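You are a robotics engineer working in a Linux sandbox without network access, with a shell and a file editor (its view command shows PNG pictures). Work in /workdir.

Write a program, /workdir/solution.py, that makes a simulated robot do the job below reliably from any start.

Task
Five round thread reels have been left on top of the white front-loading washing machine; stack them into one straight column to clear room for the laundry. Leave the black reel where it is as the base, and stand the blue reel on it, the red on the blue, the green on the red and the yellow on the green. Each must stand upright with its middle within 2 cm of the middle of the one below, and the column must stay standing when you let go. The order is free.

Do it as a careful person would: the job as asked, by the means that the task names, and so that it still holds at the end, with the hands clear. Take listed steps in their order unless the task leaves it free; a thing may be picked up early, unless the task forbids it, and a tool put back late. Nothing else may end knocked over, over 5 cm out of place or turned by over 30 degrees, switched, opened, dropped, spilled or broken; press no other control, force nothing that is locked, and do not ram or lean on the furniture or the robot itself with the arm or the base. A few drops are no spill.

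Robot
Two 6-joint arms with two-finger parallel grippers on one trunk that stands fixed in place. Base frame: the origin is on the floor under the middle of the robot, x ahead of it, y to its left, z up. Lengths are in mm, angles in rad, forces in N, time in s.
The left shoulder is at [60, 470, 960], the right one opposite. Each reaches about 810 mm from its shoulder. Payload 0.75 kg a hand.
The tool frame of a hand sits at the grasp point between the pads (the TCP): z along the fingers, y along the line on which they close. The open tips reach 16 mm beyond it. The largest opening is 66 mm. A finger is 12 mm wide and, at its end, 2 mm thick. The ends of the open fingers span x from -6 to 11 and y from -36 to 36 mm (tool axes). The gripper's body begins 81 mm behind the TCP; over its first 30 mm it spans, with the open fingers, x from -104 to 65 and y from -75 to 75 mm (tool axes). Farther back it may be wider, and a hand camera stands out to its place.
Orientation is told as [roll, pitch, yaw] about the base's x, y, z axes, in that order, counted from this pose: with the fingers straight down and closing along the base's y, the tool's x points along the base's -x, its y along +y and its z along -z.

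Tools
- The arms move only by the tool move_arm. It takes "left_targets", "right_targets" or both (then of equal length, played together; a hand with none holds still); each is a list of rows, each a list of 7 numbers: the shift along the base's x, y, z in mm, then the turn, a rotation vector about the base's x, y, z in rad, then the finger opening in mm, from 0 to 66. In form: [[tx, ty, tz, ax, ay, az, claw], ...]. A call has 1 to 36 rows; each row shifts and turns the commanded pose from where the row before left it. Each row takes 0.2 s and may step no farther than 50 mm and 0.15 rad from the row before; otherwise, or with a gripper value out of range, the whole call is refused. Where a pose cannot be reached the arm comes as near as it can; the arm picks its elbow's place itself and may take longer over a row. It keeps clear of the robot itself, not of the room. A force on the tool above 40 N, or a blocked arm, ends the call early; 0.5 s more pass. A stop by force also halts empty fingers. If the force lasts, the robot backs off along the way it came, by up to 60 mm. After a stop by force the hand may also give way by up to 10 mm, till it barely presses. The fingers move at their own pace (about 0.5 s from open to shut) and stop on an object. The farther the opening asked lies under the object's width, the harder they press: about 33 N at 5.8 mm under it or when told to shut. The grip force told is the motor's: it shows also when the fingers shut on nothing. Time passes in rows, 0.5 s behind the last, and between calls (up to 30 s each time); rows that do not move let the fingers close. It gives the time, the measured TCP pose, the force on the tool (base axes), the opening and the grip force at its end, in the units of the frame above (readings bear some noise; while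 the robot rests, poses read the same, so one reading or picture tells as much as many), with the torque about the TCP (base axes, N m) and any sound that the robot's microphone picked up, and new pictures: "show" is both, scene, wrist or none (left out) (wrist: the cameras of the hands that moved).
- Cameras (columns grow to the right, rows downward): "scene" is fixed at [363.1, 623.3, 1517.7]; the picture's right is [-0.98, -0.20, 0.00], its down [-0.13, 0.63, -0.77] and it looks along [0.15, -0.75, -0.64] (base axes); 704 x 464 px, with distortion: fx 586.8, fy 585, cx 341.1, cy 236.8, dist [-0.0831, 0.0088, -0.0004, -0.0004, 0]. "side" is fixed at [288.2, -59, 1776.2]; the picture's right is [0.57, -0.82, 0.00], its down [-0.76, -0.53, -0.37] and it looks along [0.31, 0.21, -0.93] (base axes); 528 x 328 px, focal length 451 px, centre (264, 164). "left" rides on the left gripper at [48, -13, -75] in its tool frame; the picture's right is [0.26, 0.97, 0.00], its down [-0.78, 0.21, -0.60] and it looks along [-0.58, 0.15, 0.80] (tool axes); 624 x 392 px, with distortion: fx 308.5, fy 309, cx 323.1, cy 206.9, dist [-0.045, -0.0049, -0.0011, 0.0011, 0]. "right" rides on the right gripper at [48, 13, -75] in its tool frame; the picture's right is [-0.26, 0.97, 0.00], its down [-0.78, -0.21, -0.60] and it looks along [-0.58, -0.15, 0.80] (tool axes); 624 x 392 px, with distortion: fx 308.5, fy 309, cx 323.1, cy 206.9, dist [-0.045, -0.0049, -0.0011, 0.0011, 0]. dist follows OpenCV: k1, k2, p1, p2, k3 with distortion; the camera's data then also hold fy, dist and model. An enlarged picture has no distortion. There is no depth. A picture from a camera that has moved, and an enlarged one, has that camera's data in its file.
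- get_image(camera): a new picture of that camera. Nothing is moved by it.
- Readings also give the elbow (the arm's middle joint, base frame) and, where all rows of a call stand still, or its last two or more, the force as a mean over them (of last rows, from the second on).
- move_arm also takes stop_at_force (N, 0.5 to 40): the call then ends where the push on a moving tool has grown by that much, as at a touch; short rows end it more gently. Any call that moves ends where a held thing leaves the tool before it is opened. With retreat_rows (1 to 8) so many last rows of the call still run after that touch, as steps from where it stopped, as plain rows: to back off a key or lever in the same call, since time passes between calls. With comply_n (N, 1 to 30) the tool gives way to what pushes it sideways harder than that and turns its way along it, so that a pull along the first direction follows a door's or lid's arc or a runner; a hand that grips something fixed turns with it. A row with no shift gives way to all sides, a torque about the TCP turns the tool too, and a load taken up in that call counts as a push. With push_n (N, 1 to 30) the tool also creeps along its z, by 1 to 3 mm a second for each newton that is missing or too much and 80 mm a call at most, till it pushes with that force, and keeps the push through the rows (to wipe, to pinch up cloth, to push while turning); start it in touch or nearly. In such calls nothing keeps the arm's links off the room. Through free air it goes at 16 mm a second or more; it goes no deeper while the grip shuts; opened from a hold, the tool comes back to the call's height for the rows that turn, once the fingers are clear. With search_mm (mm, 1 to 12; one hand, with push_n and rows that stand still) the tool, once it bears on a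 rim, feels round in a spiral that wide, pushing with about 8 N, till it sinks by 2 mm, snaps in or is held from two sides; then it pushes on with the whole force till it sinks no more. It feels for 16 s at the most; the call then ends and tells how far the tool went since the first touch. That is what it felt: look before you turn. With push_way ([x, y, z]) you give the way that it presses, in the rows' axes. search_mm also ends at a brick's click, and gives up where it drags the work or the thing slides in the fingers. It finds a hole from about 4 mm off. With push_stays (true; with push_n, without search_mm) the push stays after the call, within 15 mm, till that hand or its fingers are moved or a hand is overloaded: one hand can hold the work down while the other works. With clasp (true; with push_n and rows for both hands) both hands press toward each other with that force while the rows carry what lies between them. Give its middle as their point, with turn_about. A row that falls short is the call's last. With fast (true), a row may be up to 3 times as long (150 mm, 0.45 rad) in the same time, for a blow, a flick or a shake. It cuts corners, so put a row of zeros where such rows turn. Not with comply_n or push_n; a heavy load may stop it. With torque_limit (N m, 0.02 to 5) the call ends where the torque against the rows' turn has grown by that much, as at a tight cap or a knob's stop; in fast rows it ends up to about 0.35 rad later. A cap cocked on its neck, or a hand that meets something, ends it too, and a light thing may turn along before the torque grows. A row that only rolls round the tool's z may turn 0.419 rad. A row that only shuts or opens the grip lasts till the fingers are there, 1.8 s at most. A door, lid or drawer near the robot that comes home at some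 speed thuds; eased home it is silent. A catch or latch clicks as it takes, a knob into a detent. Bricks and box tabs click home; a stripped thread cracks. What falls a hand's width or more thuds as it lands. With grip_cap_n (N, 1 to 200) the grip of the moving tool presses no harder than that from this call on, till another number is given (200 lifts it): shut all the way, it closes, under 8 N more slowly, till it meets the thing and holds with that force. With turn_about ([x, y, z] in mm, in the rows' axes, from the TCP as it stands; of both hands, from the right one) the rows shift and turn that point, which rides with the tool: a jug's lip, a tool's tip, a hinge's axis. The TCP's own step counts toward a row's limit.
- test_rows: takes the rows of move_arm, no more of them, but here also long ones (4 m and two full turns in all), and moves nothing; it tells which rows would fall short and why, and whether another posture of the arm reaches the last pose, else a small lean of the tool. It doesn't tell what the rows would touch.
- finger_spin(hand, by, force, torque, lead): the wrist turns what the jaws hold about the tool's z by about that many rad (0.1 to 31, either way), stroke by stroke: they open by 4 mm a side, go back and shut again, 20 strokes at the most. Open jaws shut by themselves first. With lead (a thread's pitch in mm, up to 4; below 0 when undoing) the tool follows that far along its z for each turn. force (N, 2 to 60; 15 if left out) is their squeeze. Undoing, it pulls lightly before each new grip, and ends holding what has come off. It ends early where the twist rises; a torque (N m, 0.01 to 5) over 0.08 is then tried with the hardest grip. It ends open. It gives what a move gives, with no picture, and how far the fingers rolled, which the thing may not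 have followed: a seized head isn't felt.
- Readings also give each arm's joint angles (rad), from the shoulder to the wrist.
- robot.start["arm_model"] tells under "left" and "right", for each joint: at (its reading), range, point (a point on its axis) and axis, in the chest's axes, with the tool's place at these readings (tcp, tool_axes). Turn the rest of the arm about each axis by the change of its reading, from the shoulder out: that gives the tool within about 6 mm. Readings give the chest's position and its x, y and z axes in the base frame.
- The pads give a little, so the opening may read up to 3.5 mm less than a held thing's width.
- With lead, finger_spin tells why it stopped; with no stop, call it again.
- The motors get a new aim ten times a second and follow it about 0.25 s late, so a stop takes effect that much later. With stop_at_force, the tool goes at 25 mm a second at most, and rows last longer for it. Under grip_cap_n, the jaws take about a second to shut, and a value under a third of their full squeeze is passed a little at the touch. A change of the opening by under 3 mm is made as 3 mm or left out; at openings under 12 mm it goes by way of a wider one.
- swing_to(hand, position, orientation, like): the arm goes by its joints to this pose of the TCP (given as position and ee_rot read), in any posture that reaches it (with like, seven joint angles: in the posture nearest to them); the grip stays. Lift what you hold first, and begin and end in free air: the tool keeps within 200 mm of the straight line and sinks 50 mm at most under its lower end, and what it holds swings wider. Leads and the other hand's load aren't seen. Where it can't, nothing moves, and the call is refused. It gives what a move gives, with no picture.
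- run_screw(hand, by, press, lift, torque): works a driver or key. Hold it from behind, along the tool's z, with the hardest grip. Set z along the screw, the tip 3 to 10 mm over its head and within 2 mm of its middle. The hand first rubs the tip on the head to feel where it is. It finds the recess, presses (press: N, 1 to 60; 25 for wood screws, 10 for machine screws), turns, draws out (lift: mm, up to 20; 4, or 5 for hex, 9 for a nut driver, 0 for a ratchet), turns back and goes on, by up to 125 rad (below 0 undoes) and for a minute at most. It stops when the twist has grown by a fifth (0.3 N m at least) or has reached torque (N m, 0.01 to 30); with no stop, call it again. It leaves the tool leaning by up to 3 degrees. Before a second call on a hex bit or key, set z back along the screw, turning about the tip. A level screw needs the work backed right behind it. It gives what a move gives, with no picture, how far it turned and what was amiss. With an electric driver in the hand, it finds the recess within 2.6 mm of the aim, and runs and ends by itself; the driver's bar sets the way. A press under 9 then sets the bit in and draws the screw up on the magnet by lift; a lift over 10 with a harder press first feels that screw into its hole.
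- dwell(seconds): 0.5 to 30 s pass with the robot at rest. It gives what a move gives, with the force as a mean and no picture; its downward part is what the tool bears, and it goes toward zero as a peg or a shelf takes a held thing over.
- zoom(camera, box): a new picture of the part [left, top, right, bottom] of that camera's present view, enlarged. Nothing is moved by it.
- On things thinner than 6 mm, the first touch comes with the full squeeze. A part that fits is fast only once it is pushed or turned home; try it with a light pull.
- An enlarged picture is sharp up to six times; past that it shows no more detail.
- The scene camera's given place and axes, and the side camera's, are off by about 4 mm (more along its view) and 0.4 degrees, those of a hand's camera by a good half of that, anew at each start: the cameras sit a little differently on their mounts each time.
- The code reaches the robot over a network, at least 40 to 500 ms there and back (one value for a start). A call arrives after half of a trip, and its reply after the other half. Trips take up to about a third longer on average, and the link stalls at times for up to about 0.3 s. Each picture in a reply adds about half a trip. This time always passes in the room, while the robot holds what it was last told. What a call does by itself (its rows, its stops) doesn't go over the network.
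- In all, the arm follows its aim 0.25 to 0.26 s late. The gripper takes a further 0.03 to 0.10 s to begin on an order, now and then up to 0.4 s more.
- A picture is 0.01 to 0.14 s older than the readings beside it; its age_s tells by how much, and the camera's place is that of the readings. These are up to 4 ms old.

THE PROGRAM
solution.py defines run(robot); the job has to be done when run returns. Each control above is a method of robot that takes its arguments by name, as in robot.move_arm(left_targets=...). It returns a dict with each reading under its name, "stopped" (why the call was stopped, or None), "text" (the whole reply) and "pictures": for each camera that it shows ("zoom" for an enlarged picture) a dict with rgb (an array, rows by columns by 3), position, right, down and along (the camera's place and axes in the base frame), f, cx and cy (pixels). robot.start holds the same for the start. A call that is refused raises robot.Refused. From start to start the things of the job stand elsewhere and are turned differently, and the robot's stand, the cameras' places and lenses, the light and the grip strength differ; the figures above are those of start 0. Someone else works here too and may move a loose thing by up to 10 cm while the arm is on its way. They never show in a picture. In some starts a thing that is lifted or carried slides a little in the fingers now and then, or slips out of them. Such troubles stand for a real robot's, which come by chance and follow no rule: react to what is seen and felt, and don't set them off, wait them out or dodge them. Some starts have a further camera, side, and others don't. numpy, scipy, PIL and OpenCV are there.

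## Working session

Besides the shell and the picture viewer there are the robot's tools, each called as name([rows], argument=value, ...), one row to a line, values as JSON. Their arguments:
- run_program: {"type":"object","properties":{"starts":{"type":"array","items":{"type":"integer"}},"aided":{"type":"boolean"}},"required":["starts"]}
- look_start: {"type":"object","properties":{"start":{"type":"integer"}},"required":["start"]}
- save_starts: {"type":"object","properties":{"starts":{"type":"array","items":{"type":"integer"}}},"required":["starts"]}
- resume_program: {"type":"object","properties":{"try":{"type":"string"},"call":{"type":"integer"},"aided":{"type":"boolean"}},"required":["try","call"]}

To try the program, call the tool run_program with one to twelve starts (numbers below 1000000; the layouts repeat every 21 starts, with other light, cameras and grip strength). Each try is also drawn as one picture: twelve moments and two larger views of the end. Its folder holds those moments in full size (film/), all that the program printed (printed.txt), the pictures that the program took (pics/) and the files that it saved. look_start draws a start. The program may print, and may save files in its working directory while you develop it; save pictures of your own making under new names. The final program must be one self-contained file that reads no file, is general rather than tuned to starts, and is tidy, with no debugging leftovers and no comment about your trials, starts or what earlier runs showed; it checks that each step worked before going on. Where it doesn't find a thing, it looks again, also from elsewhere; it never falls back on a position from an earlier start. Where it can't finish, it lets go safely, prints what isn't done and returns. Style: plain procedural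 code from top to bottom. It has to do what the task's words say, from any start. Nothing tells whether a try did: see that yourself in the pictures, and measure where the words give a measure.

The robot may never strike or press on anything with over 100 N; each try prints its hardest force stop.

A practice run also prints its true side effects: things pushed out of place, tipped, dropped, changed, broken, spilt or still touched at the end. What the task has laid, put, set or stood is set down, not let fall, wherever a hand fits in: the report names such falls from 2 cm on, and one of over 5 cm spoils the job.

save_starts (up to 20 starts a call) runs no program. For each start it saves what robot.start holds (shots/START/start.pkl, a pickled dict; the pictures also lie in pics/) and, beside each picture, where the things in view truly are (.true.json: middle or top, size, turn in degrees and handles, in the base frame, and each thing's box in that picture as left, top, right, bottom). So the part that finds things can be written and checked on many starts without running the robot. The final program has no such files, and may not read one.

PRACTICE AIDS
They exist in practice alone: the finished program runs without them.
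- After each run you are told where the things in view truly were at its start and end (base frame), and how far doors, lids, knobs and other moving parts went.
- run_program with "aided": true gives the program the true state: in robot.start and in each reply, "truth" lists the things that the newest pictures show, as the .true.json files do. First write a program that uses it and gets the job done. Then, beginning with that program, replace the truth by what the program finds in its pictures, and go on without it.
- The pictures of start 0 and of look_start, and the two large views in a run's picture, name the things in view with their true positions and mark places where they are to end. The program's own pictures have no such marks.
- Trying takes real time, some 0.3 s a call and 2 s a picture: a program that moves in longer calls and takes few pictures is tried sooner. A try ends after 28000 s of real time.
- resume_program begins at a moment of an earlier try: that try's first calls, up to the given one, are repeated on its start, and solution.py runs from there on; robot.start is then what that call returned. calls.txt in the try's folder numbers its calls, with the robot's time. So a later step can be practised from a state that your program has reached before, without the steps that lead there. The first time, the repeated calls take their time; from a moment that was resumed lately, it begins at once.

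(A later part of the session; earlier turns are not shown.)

run_program(starts=[1,20,6,12,13,15,16,17])

```text
start 1: the program ran to its end; ended at 591 s after 300 calls; force stops 0; side effects: none; picture: runs/013_start1/film.png
truly, at the start (base frame, mm): thread reel middle [540.0, 211.0, 877.0], turned -92.0 degrees; thread reel middle [603.0, 50.0, 877.0], turned 122.0 degrees; thread reel middle [559.0, -60.0, 877.0], turned -93.0 degrees; thread reel middle [652.0, 199.0, 877.0], turned 152.0 degrees; thread reel middle [664.0, -45.0, 877.0], turned 5.0 degrees; cork middle [480.0, -130.0, 865.0], turned -90.0 degrees; washing machine program dial middle [372.0, -25.0, 776.0], turned to 0.0 degrees (shut 0.0, open 315.0); washing machine power button middle [380.0, -180.0, 760.0], slid to -0.0 (shut 0.0, open 2.0); washing machine start button middle [380.0, -285.0, 760.0], slid to -0.0 (shut 0.0, open 2.0); washing machine soap drawer middle [463.0, 155.0, 770.0], slid to 0.0 (shut 0.0, open 200.0)
truly, at the end (base frame, mm): thread reel middle [605.0, 48.0, 932.0], turned -76.0 degrees; thread reel middle [603.0, 50.0, 877.0], turned 122.0 degrees; thread reel middle [604.0, 48.0, 987.0], turned -100.0 degrees; thread reel middle [605.0, 45.0, 1042.0], turned 120.0 degrees; thread reel middle [606.0, 45.0, 1097.0], turned -37.0 degrees; cork middle [480.0, -130.0, 865.0], turned -90.0 degrees; washing machine program dial middle [372.0, -25.0, 776.0], turned to 0.0 degrees (shut 0.0, open 315.0); washing machine power button middle [380.0, -180.0, 760.0], slid to -0.0 (shut 0.0, open 2.0); washing machine start button middle [380.0, -285.0, 760.0], slid to -0.0 (shut 0.0, open 2.0); washing machine soap drawer middle [463.0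, 155.0, 770.0], slid to 0.0 (shut 0.0, open 200.0)
truly, parts that move: washing machine program dial turns from 0 (shut) to 315 (open) degrees: 0 at the start, 0 to 0 on the way, 0 at the end; washing machine power button slides from 0 (shut) to 2 (open) mm: -0 at the start, -0 to -0 on the way, -0 at the end; washing machine start button slides from 0 (shut) to 2 (open) mm: -0 at the start, -0 to -0 on the way, -0 at the end; washing machine soap drawer slides from 0 (shut) to 200 (open) mm: 0 at the start, 0 to 0 on the way, 0 at the end; spin dryer lid turns from 0 (shut) to 92 (open) degrees: -0 at the start, -0 to -0 on the way, -0 at the end; spin dryer lock lever turns from 0 (shut) to 60 (open) degrees: -0 at the start, -0 to -0 on the way, -0 at the end; spin dryer power switch turns from 0 (shut) to 60 (open) degrees: -0 at the start, -0 to -0 on the way, -0 at the end
done: the five reels stand in one column

start 20: the program ran to its end; ended at 1370 s after 628 calls; force stops 0; side effects: reel3 tipped; reel5 tipped; reel7 tipped; reel13 tipped; picture: runs/013_start20/film.png
truly, at the start (base frame, mm): thread reel middle [562.0, 168.0, 877.0], turned -173.0 degrees; thread reel middle [642.0, -32.0, 877.0], turned 107.0 degrees; thread reel middle [574.0, -97.0, 877.0], turned 49.0 degrees; thread reel middle [709.0, 159.0, 877.0], turned -85.0 degrees; thread reel middle [690.0, -83.0, 877.0], turned 2.0 degrees; cork middle [530.0, -148.0, 865.0], turned -90.0 degrees; washing machine program dial middle [422.0, 25.0, 776.0], turned to 0.0 degrees (shut 0.0, open 315.0); washing machine power button middle [430.0, -130.0, 760.0], slid to -0.0 (shut 0.0, open 2.0); washing machine soap drawer middle [513.0, 206.0, 770.0],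 slid to 0.0 (shut 0.0, open 200.0); washing machine start button middle [430.0, -235.0, 760.0], slid to -0.0 (shut 0.0, open 2.0)
truly, at the end (base frame, mm): thread reel middle [688.0, -51.0, 866.0], turned -28.0 degrees; thread reel middle [640.0, -34.0, 877.0], turned 104.0 degrees; thread reel middle [720.0, 22.0, 866.0], turned 128.0 degrees; thread reel middle [825.0, 88.0, 866.0], turned 166.0 degrees; thread reel middle [954.0, 288.0, 866.0], turned -148.0 degrees; cork middle [530.0, -148.0, 865.0], turned -90.0 degrees; washing machine program dial middle [422.0, 25.0, 776.0], turned to 0.0 degrees (shut 0.0, open 315.0); washing machine power button middle [430.0, -130.0, 760.0], slid to -0.0 (shut 0.0, open 2.0); washing machine soap drawer middle [513.0, 206.0, 770.0], slid to 0.0 (shut 0.0, open 200.0); washing machine start button middle [430.0, -235.0, 760.0], slid to -0.0 (shut 0.0, open 2.0)
truly, parts that move: washing machine program dial turns from 0 (shut) to 315 (open) degrees: 0 at the start, 0 to 0 on the way, 0 at the end; washing machine power button slides from 0 (shut) to 2 (open) mm: -0 at the start, -0 to -0 on the way, -0 at the end; washing machine soap drawer slides from 0 (shut) to 200 (open) mm: 0 at the start, 0 to 0 on the way, 0 at the end; washing machine start button slides from 0 (shut) to 2 (open) mm: -0 at the start, -0 to -0 on the way, -0 at the end
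!!! call 365 t 816.3 None ['heard: thud']
looking with the hands for: yellow
no clear grasp reaches the blue reel
looking with the hands for: yellow
no clear grasp reaches the blue reel
looking with the hands for: yellow
no clear grasp reaches the blue reel
looking with the hands for: yellow
no clear grasp reaches the blue reel
looking with the hands for: yellow
no clear grasp reaches the blue reel
looking with the hands for: yellow
no clear grasp reaches the blue reel
looking with the hands for: yellow
no clear grasp reaches the blue reel
looking with the hands for: yellow
no clear grasp reaches the blue reel
looking with the hands for: yellow
no clear grasp reaches the blue reel
looking with the hands for: yellow
no clear grasp reaches the blue reel
looking with the hands for: yellow
no clear grasp reaches the blue reel
looking with the hands for: yellow
no clear grasp reaches the blue reel
looking with the hands for: yellow
no clear grasp reaches the blue reel
looking with the hands for: yellow
not done; these reels are not in the column: blue, red, green, yellow

start 6: the program ran to its end; ended at 493 s after 227 calls; force stops 0; side effects: none; picture: runs/013_start6/film.png
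truly, at the start (base frame, mm): thread reel middle [534.0, 39.0, 877.0], turned 175.0 degrees; thread reel middle [605.0, -11.0, 877.0], turned 158.0 degrees; thread reel middle [542.0, -107.0, 877.0], turned -19.0 degrees; thread reel middle [634.0, 63.0, 877.0], turned 102.0 degrees; thread reel middle [640.0, -131.0, 877.0], turned -164.0 degrees; cork middle [480.0, -249.0, 865.0], turned -90.0 degrees; washing machine program dial middle [372.0, -75.0, 776.0], turned to 0.0 degrees (shut 0.0, open 315.0); washing machine power button middle [380.0, -230.0, 760.0], slid to -0.0 (shut 0.0, open 2.0); washing machine start button middle [380.0, -335.0, 760.0], slid to -0.0 (shut 0.0, open 2.0); washing machine soap drawer middle [463.0, 106.0, 770.0], slid to 0.0 (shut 0.0, open 200.0)
truly, at the end (base frame, mm): thread reel middle [607.0, -8.0, 932.0], turned 179.0 degrees; thread reel middle [605.0, -11.0, 877.0], turned 158.0 degrees; thread reel middle [610.0, -6.0, 987.0], turned -6.0 degrees; thread reel middle [616.0, -9.0, 1042.0], turned 136.0 degrees; thread reel middle [615.0, -8.0, 1097.0], turned -133.0 degrees; cork middle [480.0, -249.0, 865.0], turned -90.0 degrees; washing machine program dial middle [372.0, -75.0, 776.0], turned to 0.0 degrees (shut 0.0, open 315.0); washing machine power button middle [380.0, -230.0, 760.0], slid to -0.0 (shut 0.0, open 2.0); washing machine soap drawer middle [463.0, 106.0, 770.0], slid to 0.0 (shut 0.0, open 200.0); washing machine start button middle [380.0, -335.0, 760.0], slid to -0.0 (shut 0.0, open 2.0)
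truly, parts that move: washing machine program dial turns from 0 (shut) to 315 (open) degrees: 0 at the start, 0 to 0 on the way, 0 at the end; washing machine power button slides from 0 (shut) to 2 (open) mm: -0 at the start, -0 to -0 on the way, -0 at the end; washing machine start button slides from 0 (shut) to 2 (open) mm: -0 at the start, -0 to -0 on the way, -0 at the end; washing machine soap drawer slides from 0 (shut) to 200 (open) mm: 0 at the start, 0 to 0 on the way, 0 at the end; spin dryer lid turns from 0 (shut) to 92 (open) degrees: -0 at the start, -0 to -0 on the way, -0 at the end; extractor shutter lever turns from 0 (shut) to 60 (open) degrees: -0 at the start, -0 to -0 on the way, -0 at the end
done: the five reels stand in one column

start 12: the program ran to its end; ended at 579 s after 310 calls; force stops 0; side effects: none; picture: runs/013_start12/film.png
truly, at the start (base frame, mm): thread reel middle [524.0, 190.0, 877.0], turned -31.0 degrees; thread reel middle [589.0, 68.0, 877.0], turned -25.0 degrees; thread reel middle [525.0, -157.0, 877.0], turned 20.0 degrees; thread reel middle [647.0, 186.0, 877.0], turned 162.0 degrees; thread reel middle [632.0, -186.0, 877.0], turned -41.0 degrees; cork middle [480.0, -209.0, 865.0], turned -90.0 degrees; washing machine program dial middle [372.0, -75.0, 776.0], turned to 0.0 degrees (shut 0.0, open 315.0); washing machine power button middle [380.0, -230.0, 760.0], slid to -0.0 (shut 0.0, open 2.0); washing machine start button middle [380.0, -335.0, 760.0], slid to -0.0 (shut 0.0, open 2.0); washing machine soap drawer middle [463.0, 106.0, 770.0], slid to 0.0 (shut 0.0, open 200.0)
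truly, at the end (base frame, mm): thread reel middle [589.0, 68.0, 932.0], turned 3.0 degrees; thread reel middle [589.0, 68.0, 877.0], turned -25.0 degrees; thread reel middle [590.0, 65.0, 987.0], turned 20.0 degrees; thread reel middle [592.0, 65.0, 1042.0], turned 129.0 degrees; thread reel middle [591.0, 62.0, 1097.0], turned -34.0 degrees; cork middle [480.0, -209.0, 865.0], turned -90.0 degrees; washing machine program dial middle [372.0, -75.0, 776.0], turned to 0.0 degrees (shut 0.0, open 315.0); washing machine power button middle [380.0, -230.0, 760.0], slid to -0.0 (shut 0.0, open 2.0); washing machine start button middle [380.0, -335.0, 760.0], slid to -0.0 (shut 0.0, open 2.0); washing machine soap drawer middle [463.0, 106.0, 770.0], slid to 0.0 (shut 0.0, open 200.0)
truly, parts that move: washing machine program dial turns from 0 (shut) to 315 (open) degrees: 0 at the start, 0 to 0 on the way, 0 at the end; washing machine power button slides from 0 (shut) to 2 (open) mm: -0 at the start, -0 to -0 on the way, -0 at the end; washing machine start button slides from 0 (shut) to 2 (open) mm: -0 at the start, -0 to -0 on the way, -0 at the end; washing machine soap drawer slides from 0 (shut) to 200 (open) mm: 0 at the start, 0 to 0 on the way, 0 at the end; spin dryer lid turns from 0 (shut) to 92 (open) degrees: -0 at the start, -0 to -0 on the way, -0 at the end; spin dryer lock lever turns from 0 (shut) to 60 (open) degrees: -0 at the start, -0 to -0 on the way, -0 at the end; spin dryer power switch turns from 0 (shut) to 60 (open) degrees: -0 at the start, -0 to -0 on the way, -0 at the end
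done: the five reels stand in one column

start 13: the program ran to its end; ended at 491 s after 318 calls; force stops 0; side effects: none; picture: runs/013_start13/film.png
truly, at the start (base frame, mm): thread reel middle [519.0, 117.0, 877.0], turned -162.0 degrees; thread reel middle [585.0, -121.0, 877.0], turned -69.0 degrees; thread reel middle [523.0, -235.0, 877.0], turned 176.0 degrees; thread reel middle [633.0, 89.0, 877.0], turned -160.0 degrees; thread reel middle [637.0, -216.0, 877.0], turned -155.0 degrees; cork middle [480.0, -281.0, 865.0], turned -90.0 degrees; washing machine power button middle [380.0, -180.0, 760.0], slid to -0.0 (shut 0.0, open 2.0); washing machine program dial middle [372.0, -25.0, 776.0], turned to 0.0 degrees (shut 0.0, open 315.0); washing machine start button middle [380.0, -285.0, 760.0], slid to -0.0 (shut 0.0, open 2.0); washing machine soap drawer middle [463.0, 155.0, 770.0], slid to 0.0 (shut 0.0, open 200.0)
truly, at the end (base frame, mm): thread reel middle [584.0, -122.0, 932.0], turned -170.0 degrees; thread reel middle [585.0, -121.0, 877.0], turned -69.0 degrees; thread reel middle [584.0, -122.0, 987.0], turned 171.0 degrees; thread reel middle [587.0, -122.0, 1042.0], turned -161.0 degrees; thread reel middle [589.0, -123.0, 1097.0], turned -161.0 degrees; cork middle [480.0, -281.0, 865.0], turned -90.0 degrees; washing machine power button middle [380.0, -180.0, 760.0], slid to -0.0 (shut 0.0, open 2.0); washing machine program dial middle [372.0, -25.0, 776.0], turned to 0.0 degrees (shut 0.0, open 315.0); washing machine start button middle [380.0, -285.0, 760.0], slid to -0.0 (shut 0.0, open 2.0); washing machine soap drawer middle [463.0, 155.0, 770.0], slid to 0.0 (shut 0.0, open 200.0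)
truly, parts that move: washing machine power button slides from 0 (shut) to 2 (open) mm: -0 at the start, -0 to -0 on the way, -0 at the end; washing machine program dial turns from 0 (shut) to 315 (open) degrees: 0 at the start, 0 to 0 on the way, 0 at the end; washing machine start button slides from 0 (shut) to 2 (open) mm: -0 at the start, -0 to -0 on the way, -0 at the end; washing machine soap drawer slides from 0 (shut) to 200 (open) mm: 0 at the start, 0 to 0 on the way, 0 at the end; spin dryer lid turns from 0 (shut) to 92 (open) degrees: -0 at the start, -0 to -0 on the way, -0 at the end
done: the five reels stand in one column

start 15: the program ran to its end; ended at 472 s after 299 calls; force stops 0; side effects: none; picture: runs/013_start15/film.png
truly, at the start (base frame, mm): thread reel middle [536.0, 32.0, 877.0], turned 60.0 degrees; thread reel middle [617.0, -98.0, 877.0], turned -98.0 degrees; thread reel middle [533.0, -230.0, 877.0], turned -154.0 degrees; thread reel middle [637.0, 72.0, 877.0], turned -54.0 degrees; thread reel middle [638.0, -200.0, 877.0], turned 46.0 degrees; cork middle [480.0, -293.0, 865.0], turned -90.0 degrees; washing machine program dial middle [372.0, -25.0, 776.0], turned to 0.0 degrees (shut 0.0, open 315.0); washing machine power button middle [380.0, -180.0, 760.0], slid to -0.0 (shut 0.0, open 2.0); washing machine start button middle [380.0, -285.0, 760.0], slid to -0.0 (shut 0.0, open 2.0); spin dryer lid middle [675.0, 570.0, 808.0], turned to -0.0 degrees (shut 0.0, open 92.0)
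truly, at the end (base frame, mm): thread reel middle [614.0, -98.0, 932.0], turned 37.0 degrees; thread reel middle [617.0, -98.0, 877.0], turned -98.0 degrees; thread reel middle [614.0, -95.0, 987.0], turned -83.0 degrees; thread reel middle [617.0, -93.0, 1042.0], turned -52.0 degrees; thread reel middle [618.0, -94.0, 1097.0], turned 17.0 degrees; cork middle [480.0, -293.0, 865.0], turned -90.0 degrees; washing machine program dial middle [372.0, -25.0, 776.0], turned to 0.0 degrees (shut 0.0, open 315.0); washing machine power button middle [380.0, -180.0, 760.0], slid to -0.0 (shut 0.0, open 2.0); washing machine start button middle [380.0, -285.0, 760.0], slid to -0.0 (shut 0.0, open 2.0); spin dryer lid middle [675.0, 570.0, 808.0], turned to -0.0 degrees (shut 0.0, open 92.0)
truly, parts that move: washing machine program dial turns from 0 (shut) to 315 (open) degrees: 0 at the start, 0 to 0 on the way, 0 at the end; washing machine power button slides from 0 (shut) to 2 (open) mm: -0 at the start, -0 to -0 on the way, -0 at the end; washing machine start button slides from 0 (shut) to 2 (open) mm: -0 at the start, -0 to -0 on the way, -0 at the end; spin dryer lid turns from 0 (shut) to 92 (open) degrees: -0 at the start, -0 to -0 on the way, -0 at the end; washing machine soap drawer slides from 0 (shut) to 200 (open) mm: 0 at the start, 0 to 0 on the way, 0 at the end; extractor shutter lever turns from 0 (shut) to 60 (open) degrees: -0 at the start, -0 to -0 on the way, -0 at the end
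done: the five reels stand in one column

start 16: the program ran to its end; ended at 398 s after 219 calls; force stops 0; side effects: none; picture: runs/013_start16/film.png
truly, at the start (base frame, mm): thread reel middle [465.0, 26.0, 877.0], turned 149.0 degrees; thread reel middle [551.0, -103.0, 877.0], turned 50.0 degrees; thread reel middle [469.0, -208.0, 877.0], turned -68.0 degrees; thread reel middle [567.0, 60.0, 877.0], turned -90.0 degrees; thread reel middle [575.0, -179.0, 877.0], turned 84.0 degrees; cork middle [397.0, -300.0, 865.0], turned -90.0 degrees; washing machine program dial middle [372.0, -75.0, 776.0], turned to 0.0 degrees (shut 0.0, open 315.0); washing machine power button middle [380.0, -230.0, 760.0], slid to -0.0 (shut 0.0, open 2.0); washing machine soap drawer middle [463.0, 105.0, 770.0], slid to 0.0 (shut 0.0, open 200.0); spin dryer lid middle [675.0, 520.0, 808.0], turned to -0.0 degrees (shut 0.0, open 92.0)
truly, at the end (base frame, mm): thread reel middle [550.0, -102.0, 932.0], turned 135.0 degrees; thread reel middle [551.0, -103.0, 877.0], turned 50.0 degrees; thread reel middle [549.0, -103.0, 987.0], turned -33.0 degrees; thread reel middle [553.0, -105.0, 1042.0], turned -91.0 degrees; thread reel middle [550.0, -104.0, 1097.0], turned 62.0 degrees; cork middle [397.0, -300.0, 865.0], turned -90.0 degrees; washing machine program dial middle [372.0, -75.0, 776.0], turned to 0.0 degrees (shut 0.0, open 315.0); washing machine power button middle [380.0, -230.0, 760.0], slid to -0.0 (shut 0.0, open 2.0); spin dryer lid middle [675.0, 520.0, 808.0], turned to -0.0 degrees (shut 0.0, open 92.0); washing machine soap drawer middle [463.0, 105.0, 770.0], slid to 0.0 (shut 0.0, open 200.0)
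truly, parts that move: washing machine program dial turns from 0 (shut) to 315 (open) degrees: 0 at the start, 0 to 0 on the way, 0 at the end; washing machine power button slides from 0 (shut) to 2 (open) mm: -0 at the start, -0 to -0 on the way, -0 at the end; washing machine soap drawer slides from 0 (shut) to 200 (open) mm: 0 at the start, 0 to 0 on the way, 0 at the end; spin dryer lid turns from 0 (shut) to 92 (open) degrees: -0 at the start, -0 to -0 on the way, -0 at the end
done: the five reels stand in one column

start 17: the program ran to its end; ended at 476 s after 269 calls; force stops 0; side effects: none; picture: runs/013_start17/film.png
truly, at the start (base frame, mm): thread reel middle [521.0, 105.0, 877.0], turned -92.0 degrees; thread reel middle [586.0, 52.0, 877.0], turned 163.0 degrees; thread reel middle [529.0, -101.0, 877.0], turned -162.0 degrees; thread reel middle [638.0, 137.0, 877.0], turned 139.0 degrees; thread reel middle [648.0, -138.0, 877.0], turned -157.0 degrees; washing machine program dial middle [372.0, -125.0, 776.0], turned to 0.0 degrees (shut 0.0, open 315.0); cork middle [480.0, -259.0, 865.0], turned -90.0 degrees; washing machine power button middle [380.0, -280.0, 760.0], slid to -0.0 (shut 0.0, open 2.0); washing machine soap drawer middle [463.0, 55.0, 770.0], slid to 0.0 (shut 0.0, open 200.0); washing machine start button middle [380.0, -385.0, 760.0], slid to -0.0 (shut 0.0, open 2.0)
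truly, at the end (base frame, mm): thread reel middle [583.0, 53.0, 932.0], turned -63.0 degrees; thread reel middle [586.0, 52.0, 877.0], turned 163.0 degrees; thread reel middle [584.0, 54.0, 987.0], turned -144.0 degrees; thread reel middle [584.0, 52.0, 1042.0], turned 156.0 degrees; thread reel middle [586.0, 53.0, 1097.0], turned -147.0 degrees; washing machine program dial middle [372.0, -125.0, 776.0], turned to 0.0 degrees (shut 0.0, open 315.0); cork middle [480.0, -259.0, 865.0], turned -90.0 degrees; washing machine power button middle [380.0, -280.0, 760.0], slid to -0.0 (shut 0.0, open 2.0); washing machine soap drawer middle [463.0, 55.0, 770.0], slid to 0.0 (shut 0.0, open 200.0); washing machine start button middle [380.0, -385.0, 760.0], slid to -0.0 (shut 0.0, open 2.0)
truly, parts that move: washing machine program dial turns from 0 (shut) to 315 (open) degrees: 0 at the start, 0 to 0 on the way, 0 at the end; washing machine power button slides from 0 (shut) to 2 (open) mm: -0 at the start, -0 to -0 on the way, -0 at the end; washing machine soap drawer slides from 0 (shut) to 200 (open) mm: 0 at the start, 0 to 0 on the way, 0 at the end; washing machine start button slides from 0 (shut) to 2 (open) mm: -0 at the start, -0 to -0 on the way, -0 at the end; spin dryer lid turns from 0 (shut) to 92 (open) degrees: -0 at the start, -0 to -0 on the way, -0 at the end; spin dryer lock lever turns from 0 (shut) to 60 (open) degrees: -0 at the start, -0 to -0 on the way, -0 at the end; spin dryer power switch turns from 0 (shut) to 60 (open) degrees: -0 at the start, -0 to -0 on the way, -0 at the end
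done: the five reels stand in one column
```

```bash
cd /workdir; grep -n -B52 -A3 'thud' runs/013_start20/log.txt | cut -d- -f2- | cut -c1-200; ls runs/013_start20/film
```

```text
   reg yellow 14 True #128 q0.78 v1.00 dshift [ 0.6  0.1 -0.6] shift [ 8.7 -4.7  7.6] tilt [ 3.9  2.4 -0. ]
      move r 1 by [ 28.1  35.8 -60.3] err [ 0.3 -0.6  0.6] [-0.2 -0.   0. ] lag [  0.   5.   2.  17.  -6. -12.] q [ 0.63  1.05  1.14  0.39 -1.43] F 6 t 711.9
   reg yellow 12 True #129 q0.90 v1.00 dshift [-2.9  0.6  1.4] shift [ 5.8 -4.1  9. ] tilt [ 4.1  3.  -0. ]
      move r 1 by [ 24.2  27.  -22.1] err [-0.3 -1.7 -2.5] [-0.1  0.2 -0.3] lag [  1.   5. -14.  -6.   1.   6.] q [ 0.47  0.83  1.01  0.39 -1.28] F 10 t 720.9
   reg yellow 8 True #130 q0.89 v1.00 dshift [-0.4  3.   0.6] shift [ 5.4 -1.1  9.6] tilt [ 4.   3.2 -0. ]
      move r 1 by [ 14.3  15.6 -10.5] err [ 0.1 -1.8 -2.8] [-0.2  0.2 -0.1] lag [ 2.  7. -9. -0. -4.  3.] q [ 0.36  0.67  0.89  0.42 -1.16] F 8 t 727.8
      move r 1 by [-0.1  1.8  2.8] err [-0.7 -1.9 -3.9] [-0.4  0.3  0.1] lag [  3.  41. -14.   2.  -0.   2.] q [ 0.36  0.67  0.89  0.42 -1.15] F 9 t 729.3
      move r 1 by [0.7 1.9 3.9] err [-0.4 -1.1 -2.3] [-0.4  0.3  0. ] lag [  4.  42. -14.  19. -10. -12.] q [ 0.36  0.66  0.88  0.42 -1.14] F 6 t 731.0
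      move r 1 by [0.4 1.1 2.3] err [-1.1 -0.6 -3.4] [-0.   0.2 -0.1] lag [ -0.  22. -16. -13.   5.  13.] q [ 0.36  0.68  0.91  0.41 -1.17] F 6 t 733.2
   reg yellow 6 True #131 q0.91 v1.00 dshift [-1.4  0.8  0.4] shift [ 4.1 -0.2 10. ] tilt [ 3.6  3.4 -0.1]
      move r 1 by [ 2.4 -0.2  3. ] err [-2.2 -0.3 -5.7] [-0.5  0.3  0.2] lag [ -2.   7. -15.   2.  -3.   5.] q [ 0.36  0.67  0.92  0.42 -1.18] F 19 t 736.1
      move r 1 by [2.2 0.3 5.7] err [-2.3 -0.4 -5.6] [-0.5  0.5  0.4] lag [ -2.  42. -15.   5.  -3.   2.] q [ 0.36  0.67  0.91  0.42 -1.18] F 5 t 737.7
      move r 1 by [2.3 0.4 5.6] err [-0.6 -0.5 -3.6] [-0.2  0.1 -0. ] lag [ -0.  44. -21.  -4.  -2.  11.] q [ 0.36  0.67  0.92  0.41 -1.18] F 10 t 739.2
      move r 1 by [0.6 0.5 3.6] err [0.1 0.7 0.5] [ 0.3  0.2 -0.2] lag [ -1.  45. -19.  -5.   2.   7.] q [ 0.36  0.66  0.92  0.42 -1.17] F 8 t 740.7
   reg yellow 6 True #132 q0.76 v1.00 dshift [-0.5 -0.5 -0.5] shift [ 3.5 -0.7  9.5] tilt [ 3.5  3.6 -0.1]
      move r 2 by [-35.1 -45.   64.1] err [-1.2 -0.3 -9.8] [-0.5  0.7 -0.2] lag [-2. 33. -8.  3.  3. -2.] q [ 0.65  1.02  1.05  0.42 -1.33] F 17 t 757.7
   held #133 q0.75 v1.00 [ 3.9 -1.6  0.6] pitch 29.9 roll 0.1 open 29.8
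   place way: rate 6.5 swing -10 lean 10
      move r 2 by [-160.8  126.5  214. ] err [-0.3 -1.4 -2.6] [-0.1  0.4  0.2] lag [  3.  -1. -21.  -8.  -0.   3.] q [ 0.83  0.55 -0.49  1.08  0.51] F 13 t 770.5
   held #134 q0.78 v1.00 [ 4.9 -0.9  2.2] pitch 29.0 roll 0.4 open 29.8
   reg green 40 True #135 q0.85 v1.00 dshift [ -5.8 -10.9  -3. ] shift [ -2.3 -11.6   6.5] tilt [4.9 0.7 0.1]
      move r 1 by [ 80.6  11.7 -49. ] err [-1.4  0.9 -2.2] [0.1 0.3 0.2] lag [-3.  5. -6. -4. -3. -2.] q [ 0.77  0.84 -1.04  0.47  1.05] F 7 t 776.1
   held #136 q0.75 v1.00 [ 3.8 -1.9  1.1] pitch 28.3 roll 0.4 open 29.8
   reg green 18 True #137 q0.69 v1.00 dshift [1.3 6.5 1.3] shift [-1.  -5.2  7.8] tilt [5.3 0.5 0.1]
      move r 1 by [31.6 -4.   2. ] err [-1.1  0.2 -4.1] [ 0.   0.  -0.1] lag [ -2.   2. -24.  23.   4. -28.] q [ 0.68  0.66 -0.84  0.5   0.81] F 9 t 784.1
   held #138 q0.78 v1.00 [ 3.4 -1.5  0.8] pitch 28.0 roll 0.4 open 29.8
   reg green 10 True #139 q0.77 v0.73 dshift [-0.4 -0.1  1.6] shift [-1.4 -5.3  9.3] tilt [5.5 0.8 0.1]
      move r 1 by [ 1.9 -0.4 36.1] err [-1.4  0.8 -1.7] [ 0.   0.1 -0. ] lag [ -3.   3. -14.   7.  -3. -12.] q [ 0.66  0.52 -0.7   0.59  0.65] F 5 t 789.1
      move r 1 by [ 43.3 -35.8  -4.3] err [-0.9  1.4 -1.2] [0.2 0.2 0.1] lag [-2.  7. -4. -3. -4. -3.] q [ 0.62  0.47 -0.54  0.54  0.48] F 9 t 793.0
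      move r 1 by [  0.9  -1.4 -10.8] err [ 0.3  1.9 -6.9] [-0.3  0.2  0.1] lag [-2. 31. -6.  8.  1. -7.] q [ 0.62  0.54 -0.6   0.49  0.54] F 28 t 795.4
      move r 1 by [-0.3 -1.9  6.9] err [ 0.5  1.1 -6.8] [-0.1  0.4  0.1] lag [ -1.  46. -16.   6.   8.  -9.] q [ 0.63  0.54 -0.6   0.49  0.54] F 25 t 797.0
      move r 1 by [-0.5 -1.1  6.8] err [ 0.2 -0.8 -5.5] [-0.5  0.6 -0.3] lag [ -1.  49. -20.  12.  -1. -16.] q [ 0.63  0.53 -0.6   0.51  0.54] F 9 t 798.5
      move r 1 by [-0.2  0.8  5.5] err [-0.1  0.8 -1.4] [-0.1  0.2  0.2] lag [ -2.  52. -16.   3.  -9.  -7.] q [ 0.63  0.53 -0.58  0.5   0.52] F 8 t 799.9
   held #140 q0.82 v1.00 [ 6.3 -1.5  1.4] pitch 29.6 roll 0.0 open 29.8
   reg green 7 True #141 q0.56 v0.12 dshift [ 1.3 -0.5  2.8] shift [-0.1 -5.7 12.2] tilt [5.6 1.  0.1]
   (check only)
   SCENE yellow #142 q0.72 v1.00 dshift [5.6 0.4 0. ] at [643.28, -38.11, 1115.069, -0.201, -0.11, 0.973]
   FOOT beside 1.5 gap 6.3 lean 13.3
      move r 1 by [ 0.   0.  -3.3] err [-0.4 -0.6 -0.8] [ 0.   0.2 -0.2] lag [-1. 20. -6.  4. -7. -8.] q [ 0.63  0.55 -0.6   0.49  0.55] F 17 t 804.4
   held #143 q0.83 v1.00 [ 6.2 -1.9  2.5] pitch 30.5 roll 0.2 open 29.8
   reg green 7 True #144 q0.79 v0.29 dshift [-0.6 -0.6  0. ] shift [-0.7 -6.3 12.2] tilt [5.5 0.9 0.1]
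   (check only)
   SCENE yellow #145 q0.71 v1.00 dshift [ 6.2 -1.8 -0. ] at [643.357, -39.196, 1110.8, -0.213, -0.112, 0.971]
   FOOT beside 1.8 gap 1.9 lean 13.9
      move r 1 by [ 0.   0.  -2.5] err [-0.3 -0.9  1.2] [ 0.1  0.1 -0.1] lag [ 0. 19. -4.  0. -6. -4.] q [ 0.64  0.56 -0.61  0.48  0.56] F 18 t 808.9
   held #146 q0.85 v1.00 [ 5.9 -1.8  2.6] pitch 30.8 roll 0.2 open 29.8
   reg green 7 True #147 q0.79 v0.30 dshift [ 1.1  1.5 -0.1] shift [ 0.5 -4.8 12.1] tilt [5.5 1.1 0. ]
   FOOT beside 2.8 gap 0.8 lean 14.1
      move r 1 by [ 0.   0.  -2.5] err [-0.4 -0.2  2.2] [ 0.2 -0.2 -0.1] lag [-1. 19. -3.  6. -2. -9.] q [ 0.64  0.58 -0.63  0.47  0.58] F 22 t 812.5
   held #148 q0.81 v1.00 [ 5.7 -1.7  2.5] pitch 30.9 roll 0.3 open 29.8
   reg green 7 True #149 q0.79 v0.30 dshift [-0.9 -0.5  0.4] shift [-0.4 -5.3 12.5] tilt [5.3 1.2 0. ]
   FOOT beside 1.5 gap 1.0 lean 14.4
326:!!! call 365 t 816.3 None ['heard: thud']
      move r 1 by [-43.1 -21.1  80. ] err [ 0.6 -0.8 -1.5] [ 0.   0.2 -0.4] lag [ -0.  24.  -1.   6.  -9. -10.] q [ 0.84  0.67 -0.57  0.59  0.51] F 18 t 821.0
      move r 1 by [-318.   -16.1  -99.6] err [-0.1  0.4 -0.5] [ 0.1  0.  -0. ] lag [-0. 23. -2. -1. -3. -1.] q [1.   0.79 0.   1.79 1.07] F 18 t 826.5
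   confirm green #153 q0.38 v1.00 [897.  -81.  995.9] None
00_0s.png
01_74s.png
02_151s.png
03_274s.png
04_429s.png
05_551s.png
06_713s.png
07_861s.png
08_1026s.png
09_1126s.png
10_1226s.png
11_1370s.png
```

```bash
cd /workdir && for s in 1 20 6 12 13 15 16 17; do echo "== $s"; awk '/place way/{w=$0; n=0} /check only/{c=1; next} /SCENE/{ match($0,/q[0-9.]+/); q=substr($0,RSTART,RLENGTH); match($0,/dshift \[[^]]*\]/); d=substr($0,RSTART+7,RLENGTH-7); gsub(/ +/," ",d); printf "%s%s%s %s; ", substr($2,1,1), (c?"":"!"), q, d; c=0} END{print ""}' runs/013_start$s/log.txt; done
```

```text
== 1
bq0.52 [1.5 0.4 0. ]; bq0.53 [ 1.3 0.8 -0. ]; rq0.59 [2. 1.7 0. ]; rq0.64 [ 1.8 0.9 -0. ]; gq0.56 [ 5.2 2.5 -0. ]; gq0.56 [3.4 2.1 0. ]; y!q0.52 [11.2 -0.8 0. ]; yq0.30 [0. 0. 0.]; yq0.17 [0. 0. 0.]; 
== 20
bq0.75 [ 3. -1.6 -0. ]; bq0.76 [ 0.8 -0.4 0. ]; rq0.71 [ 1.8 -0.5 0. ]; rq0.70 [ 1.2 1.7 -0. ]; gq0.70 [ 3.7 -0.5 0. ]; gq0.73 [3.2 0. 0. ]; yq0.72 [5.6 0.4 0. ]; yq0.71 [ 6.2 -1.8 -0. ]; 
== 6
bq0.68 [0. 0.3 0. ]; bq0.68 [-0.2 0.2 -0. ]; rq0.66 [2. 2.1 0. ]; rq0.66 [1.8 2.9 0. ]; gq0.62 [ 5.6 1.1 -0. ]; gq0.64 [4.8 1.7 0. ]; yq0.73 [1.8 3.2 0. ]; yq0.71 [ 2.5 3.6 -0. ]; 
== 12
bq0.59 [ 1.4 4.6 -0. ]; bq0.57 [1.5 3.5 0. ]; rq0.38 [0. 0. 0.]; rq0.38 [0. 0. 0.]; gq0.44 [3.5 2.9 0. ]; gq0.44 [3.6 2.3 0. ]; yq0.44 [0.7 1.4 0. ]; yq0.47 [ 0.4 1. -0. ]; 
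== 13
bq0.57 [-2.9 0.2 0. ]; bq0.52 [-2.8 0. -0. ]; rq0.55 [-1.2 -0.6 -0. ]; rq0.60 [-1.4 -0.6 -0. ]; gq0.53 [-1.5 0.1 -0. ]; gq0.54 [-1.5 -0.3 -0. ]; yq0.58 [-0.3 1.9 -0. ]; y!q0.58 [-0.3 2.3 -0. ]; y!q0.62 [ 0. -0.2 0. ]; y!q0.57 [-0.3 0.6 0. ]; yq0.61 [-0.7 2.3 0. ]; 
== 15
bq0.43 [-0.5 0.9 -0. ]; bq0.45 [-0.9 -0. 0. ]; rq0.04 [0. 0. 0.]; rq0.04 [0. 0. 0.]; gq0.00 [0. 0. 0.]; gq0.00 [0. 0. 0.]; y!q0.17 [0. 0. 0.]; yq0.20 [0. 0. 0.]; yq0.17 [0. 0. 0.]; 
== 16
bq0.45 [-1.4 0.1 -0. ]; bq0.45 [-1.5 0.2 0. ]; rq0.00 [0. 0. 0.]; rq0.00 [0. 0. 0.]; gq0.00 [0. 0. 0.]; gq0.00 [0. 0. 0.]; yq0.00 [0. 0. 0.]; yq0.00 [0. 0. 0.]; 
== 17
bq0.41 [ 1.9 4.9 -0. ]; bq0.42 [ 2.4 4.1 -0. ]; r!q0.64 [-1. -1.5 0. ]; rq0.64 [-0.6 -1.1 0. ]; rq0.62 [-0.1 -1.1 -0. ]; gq0.72 [ 0.3 -1.9 -0. ]; gq0.74 [ 0.2 -1.8 0. ]; yq0.71 [-0.3 -2.4 0. ]; yq0.73 [-0. -2.4 -0. ]; 
```

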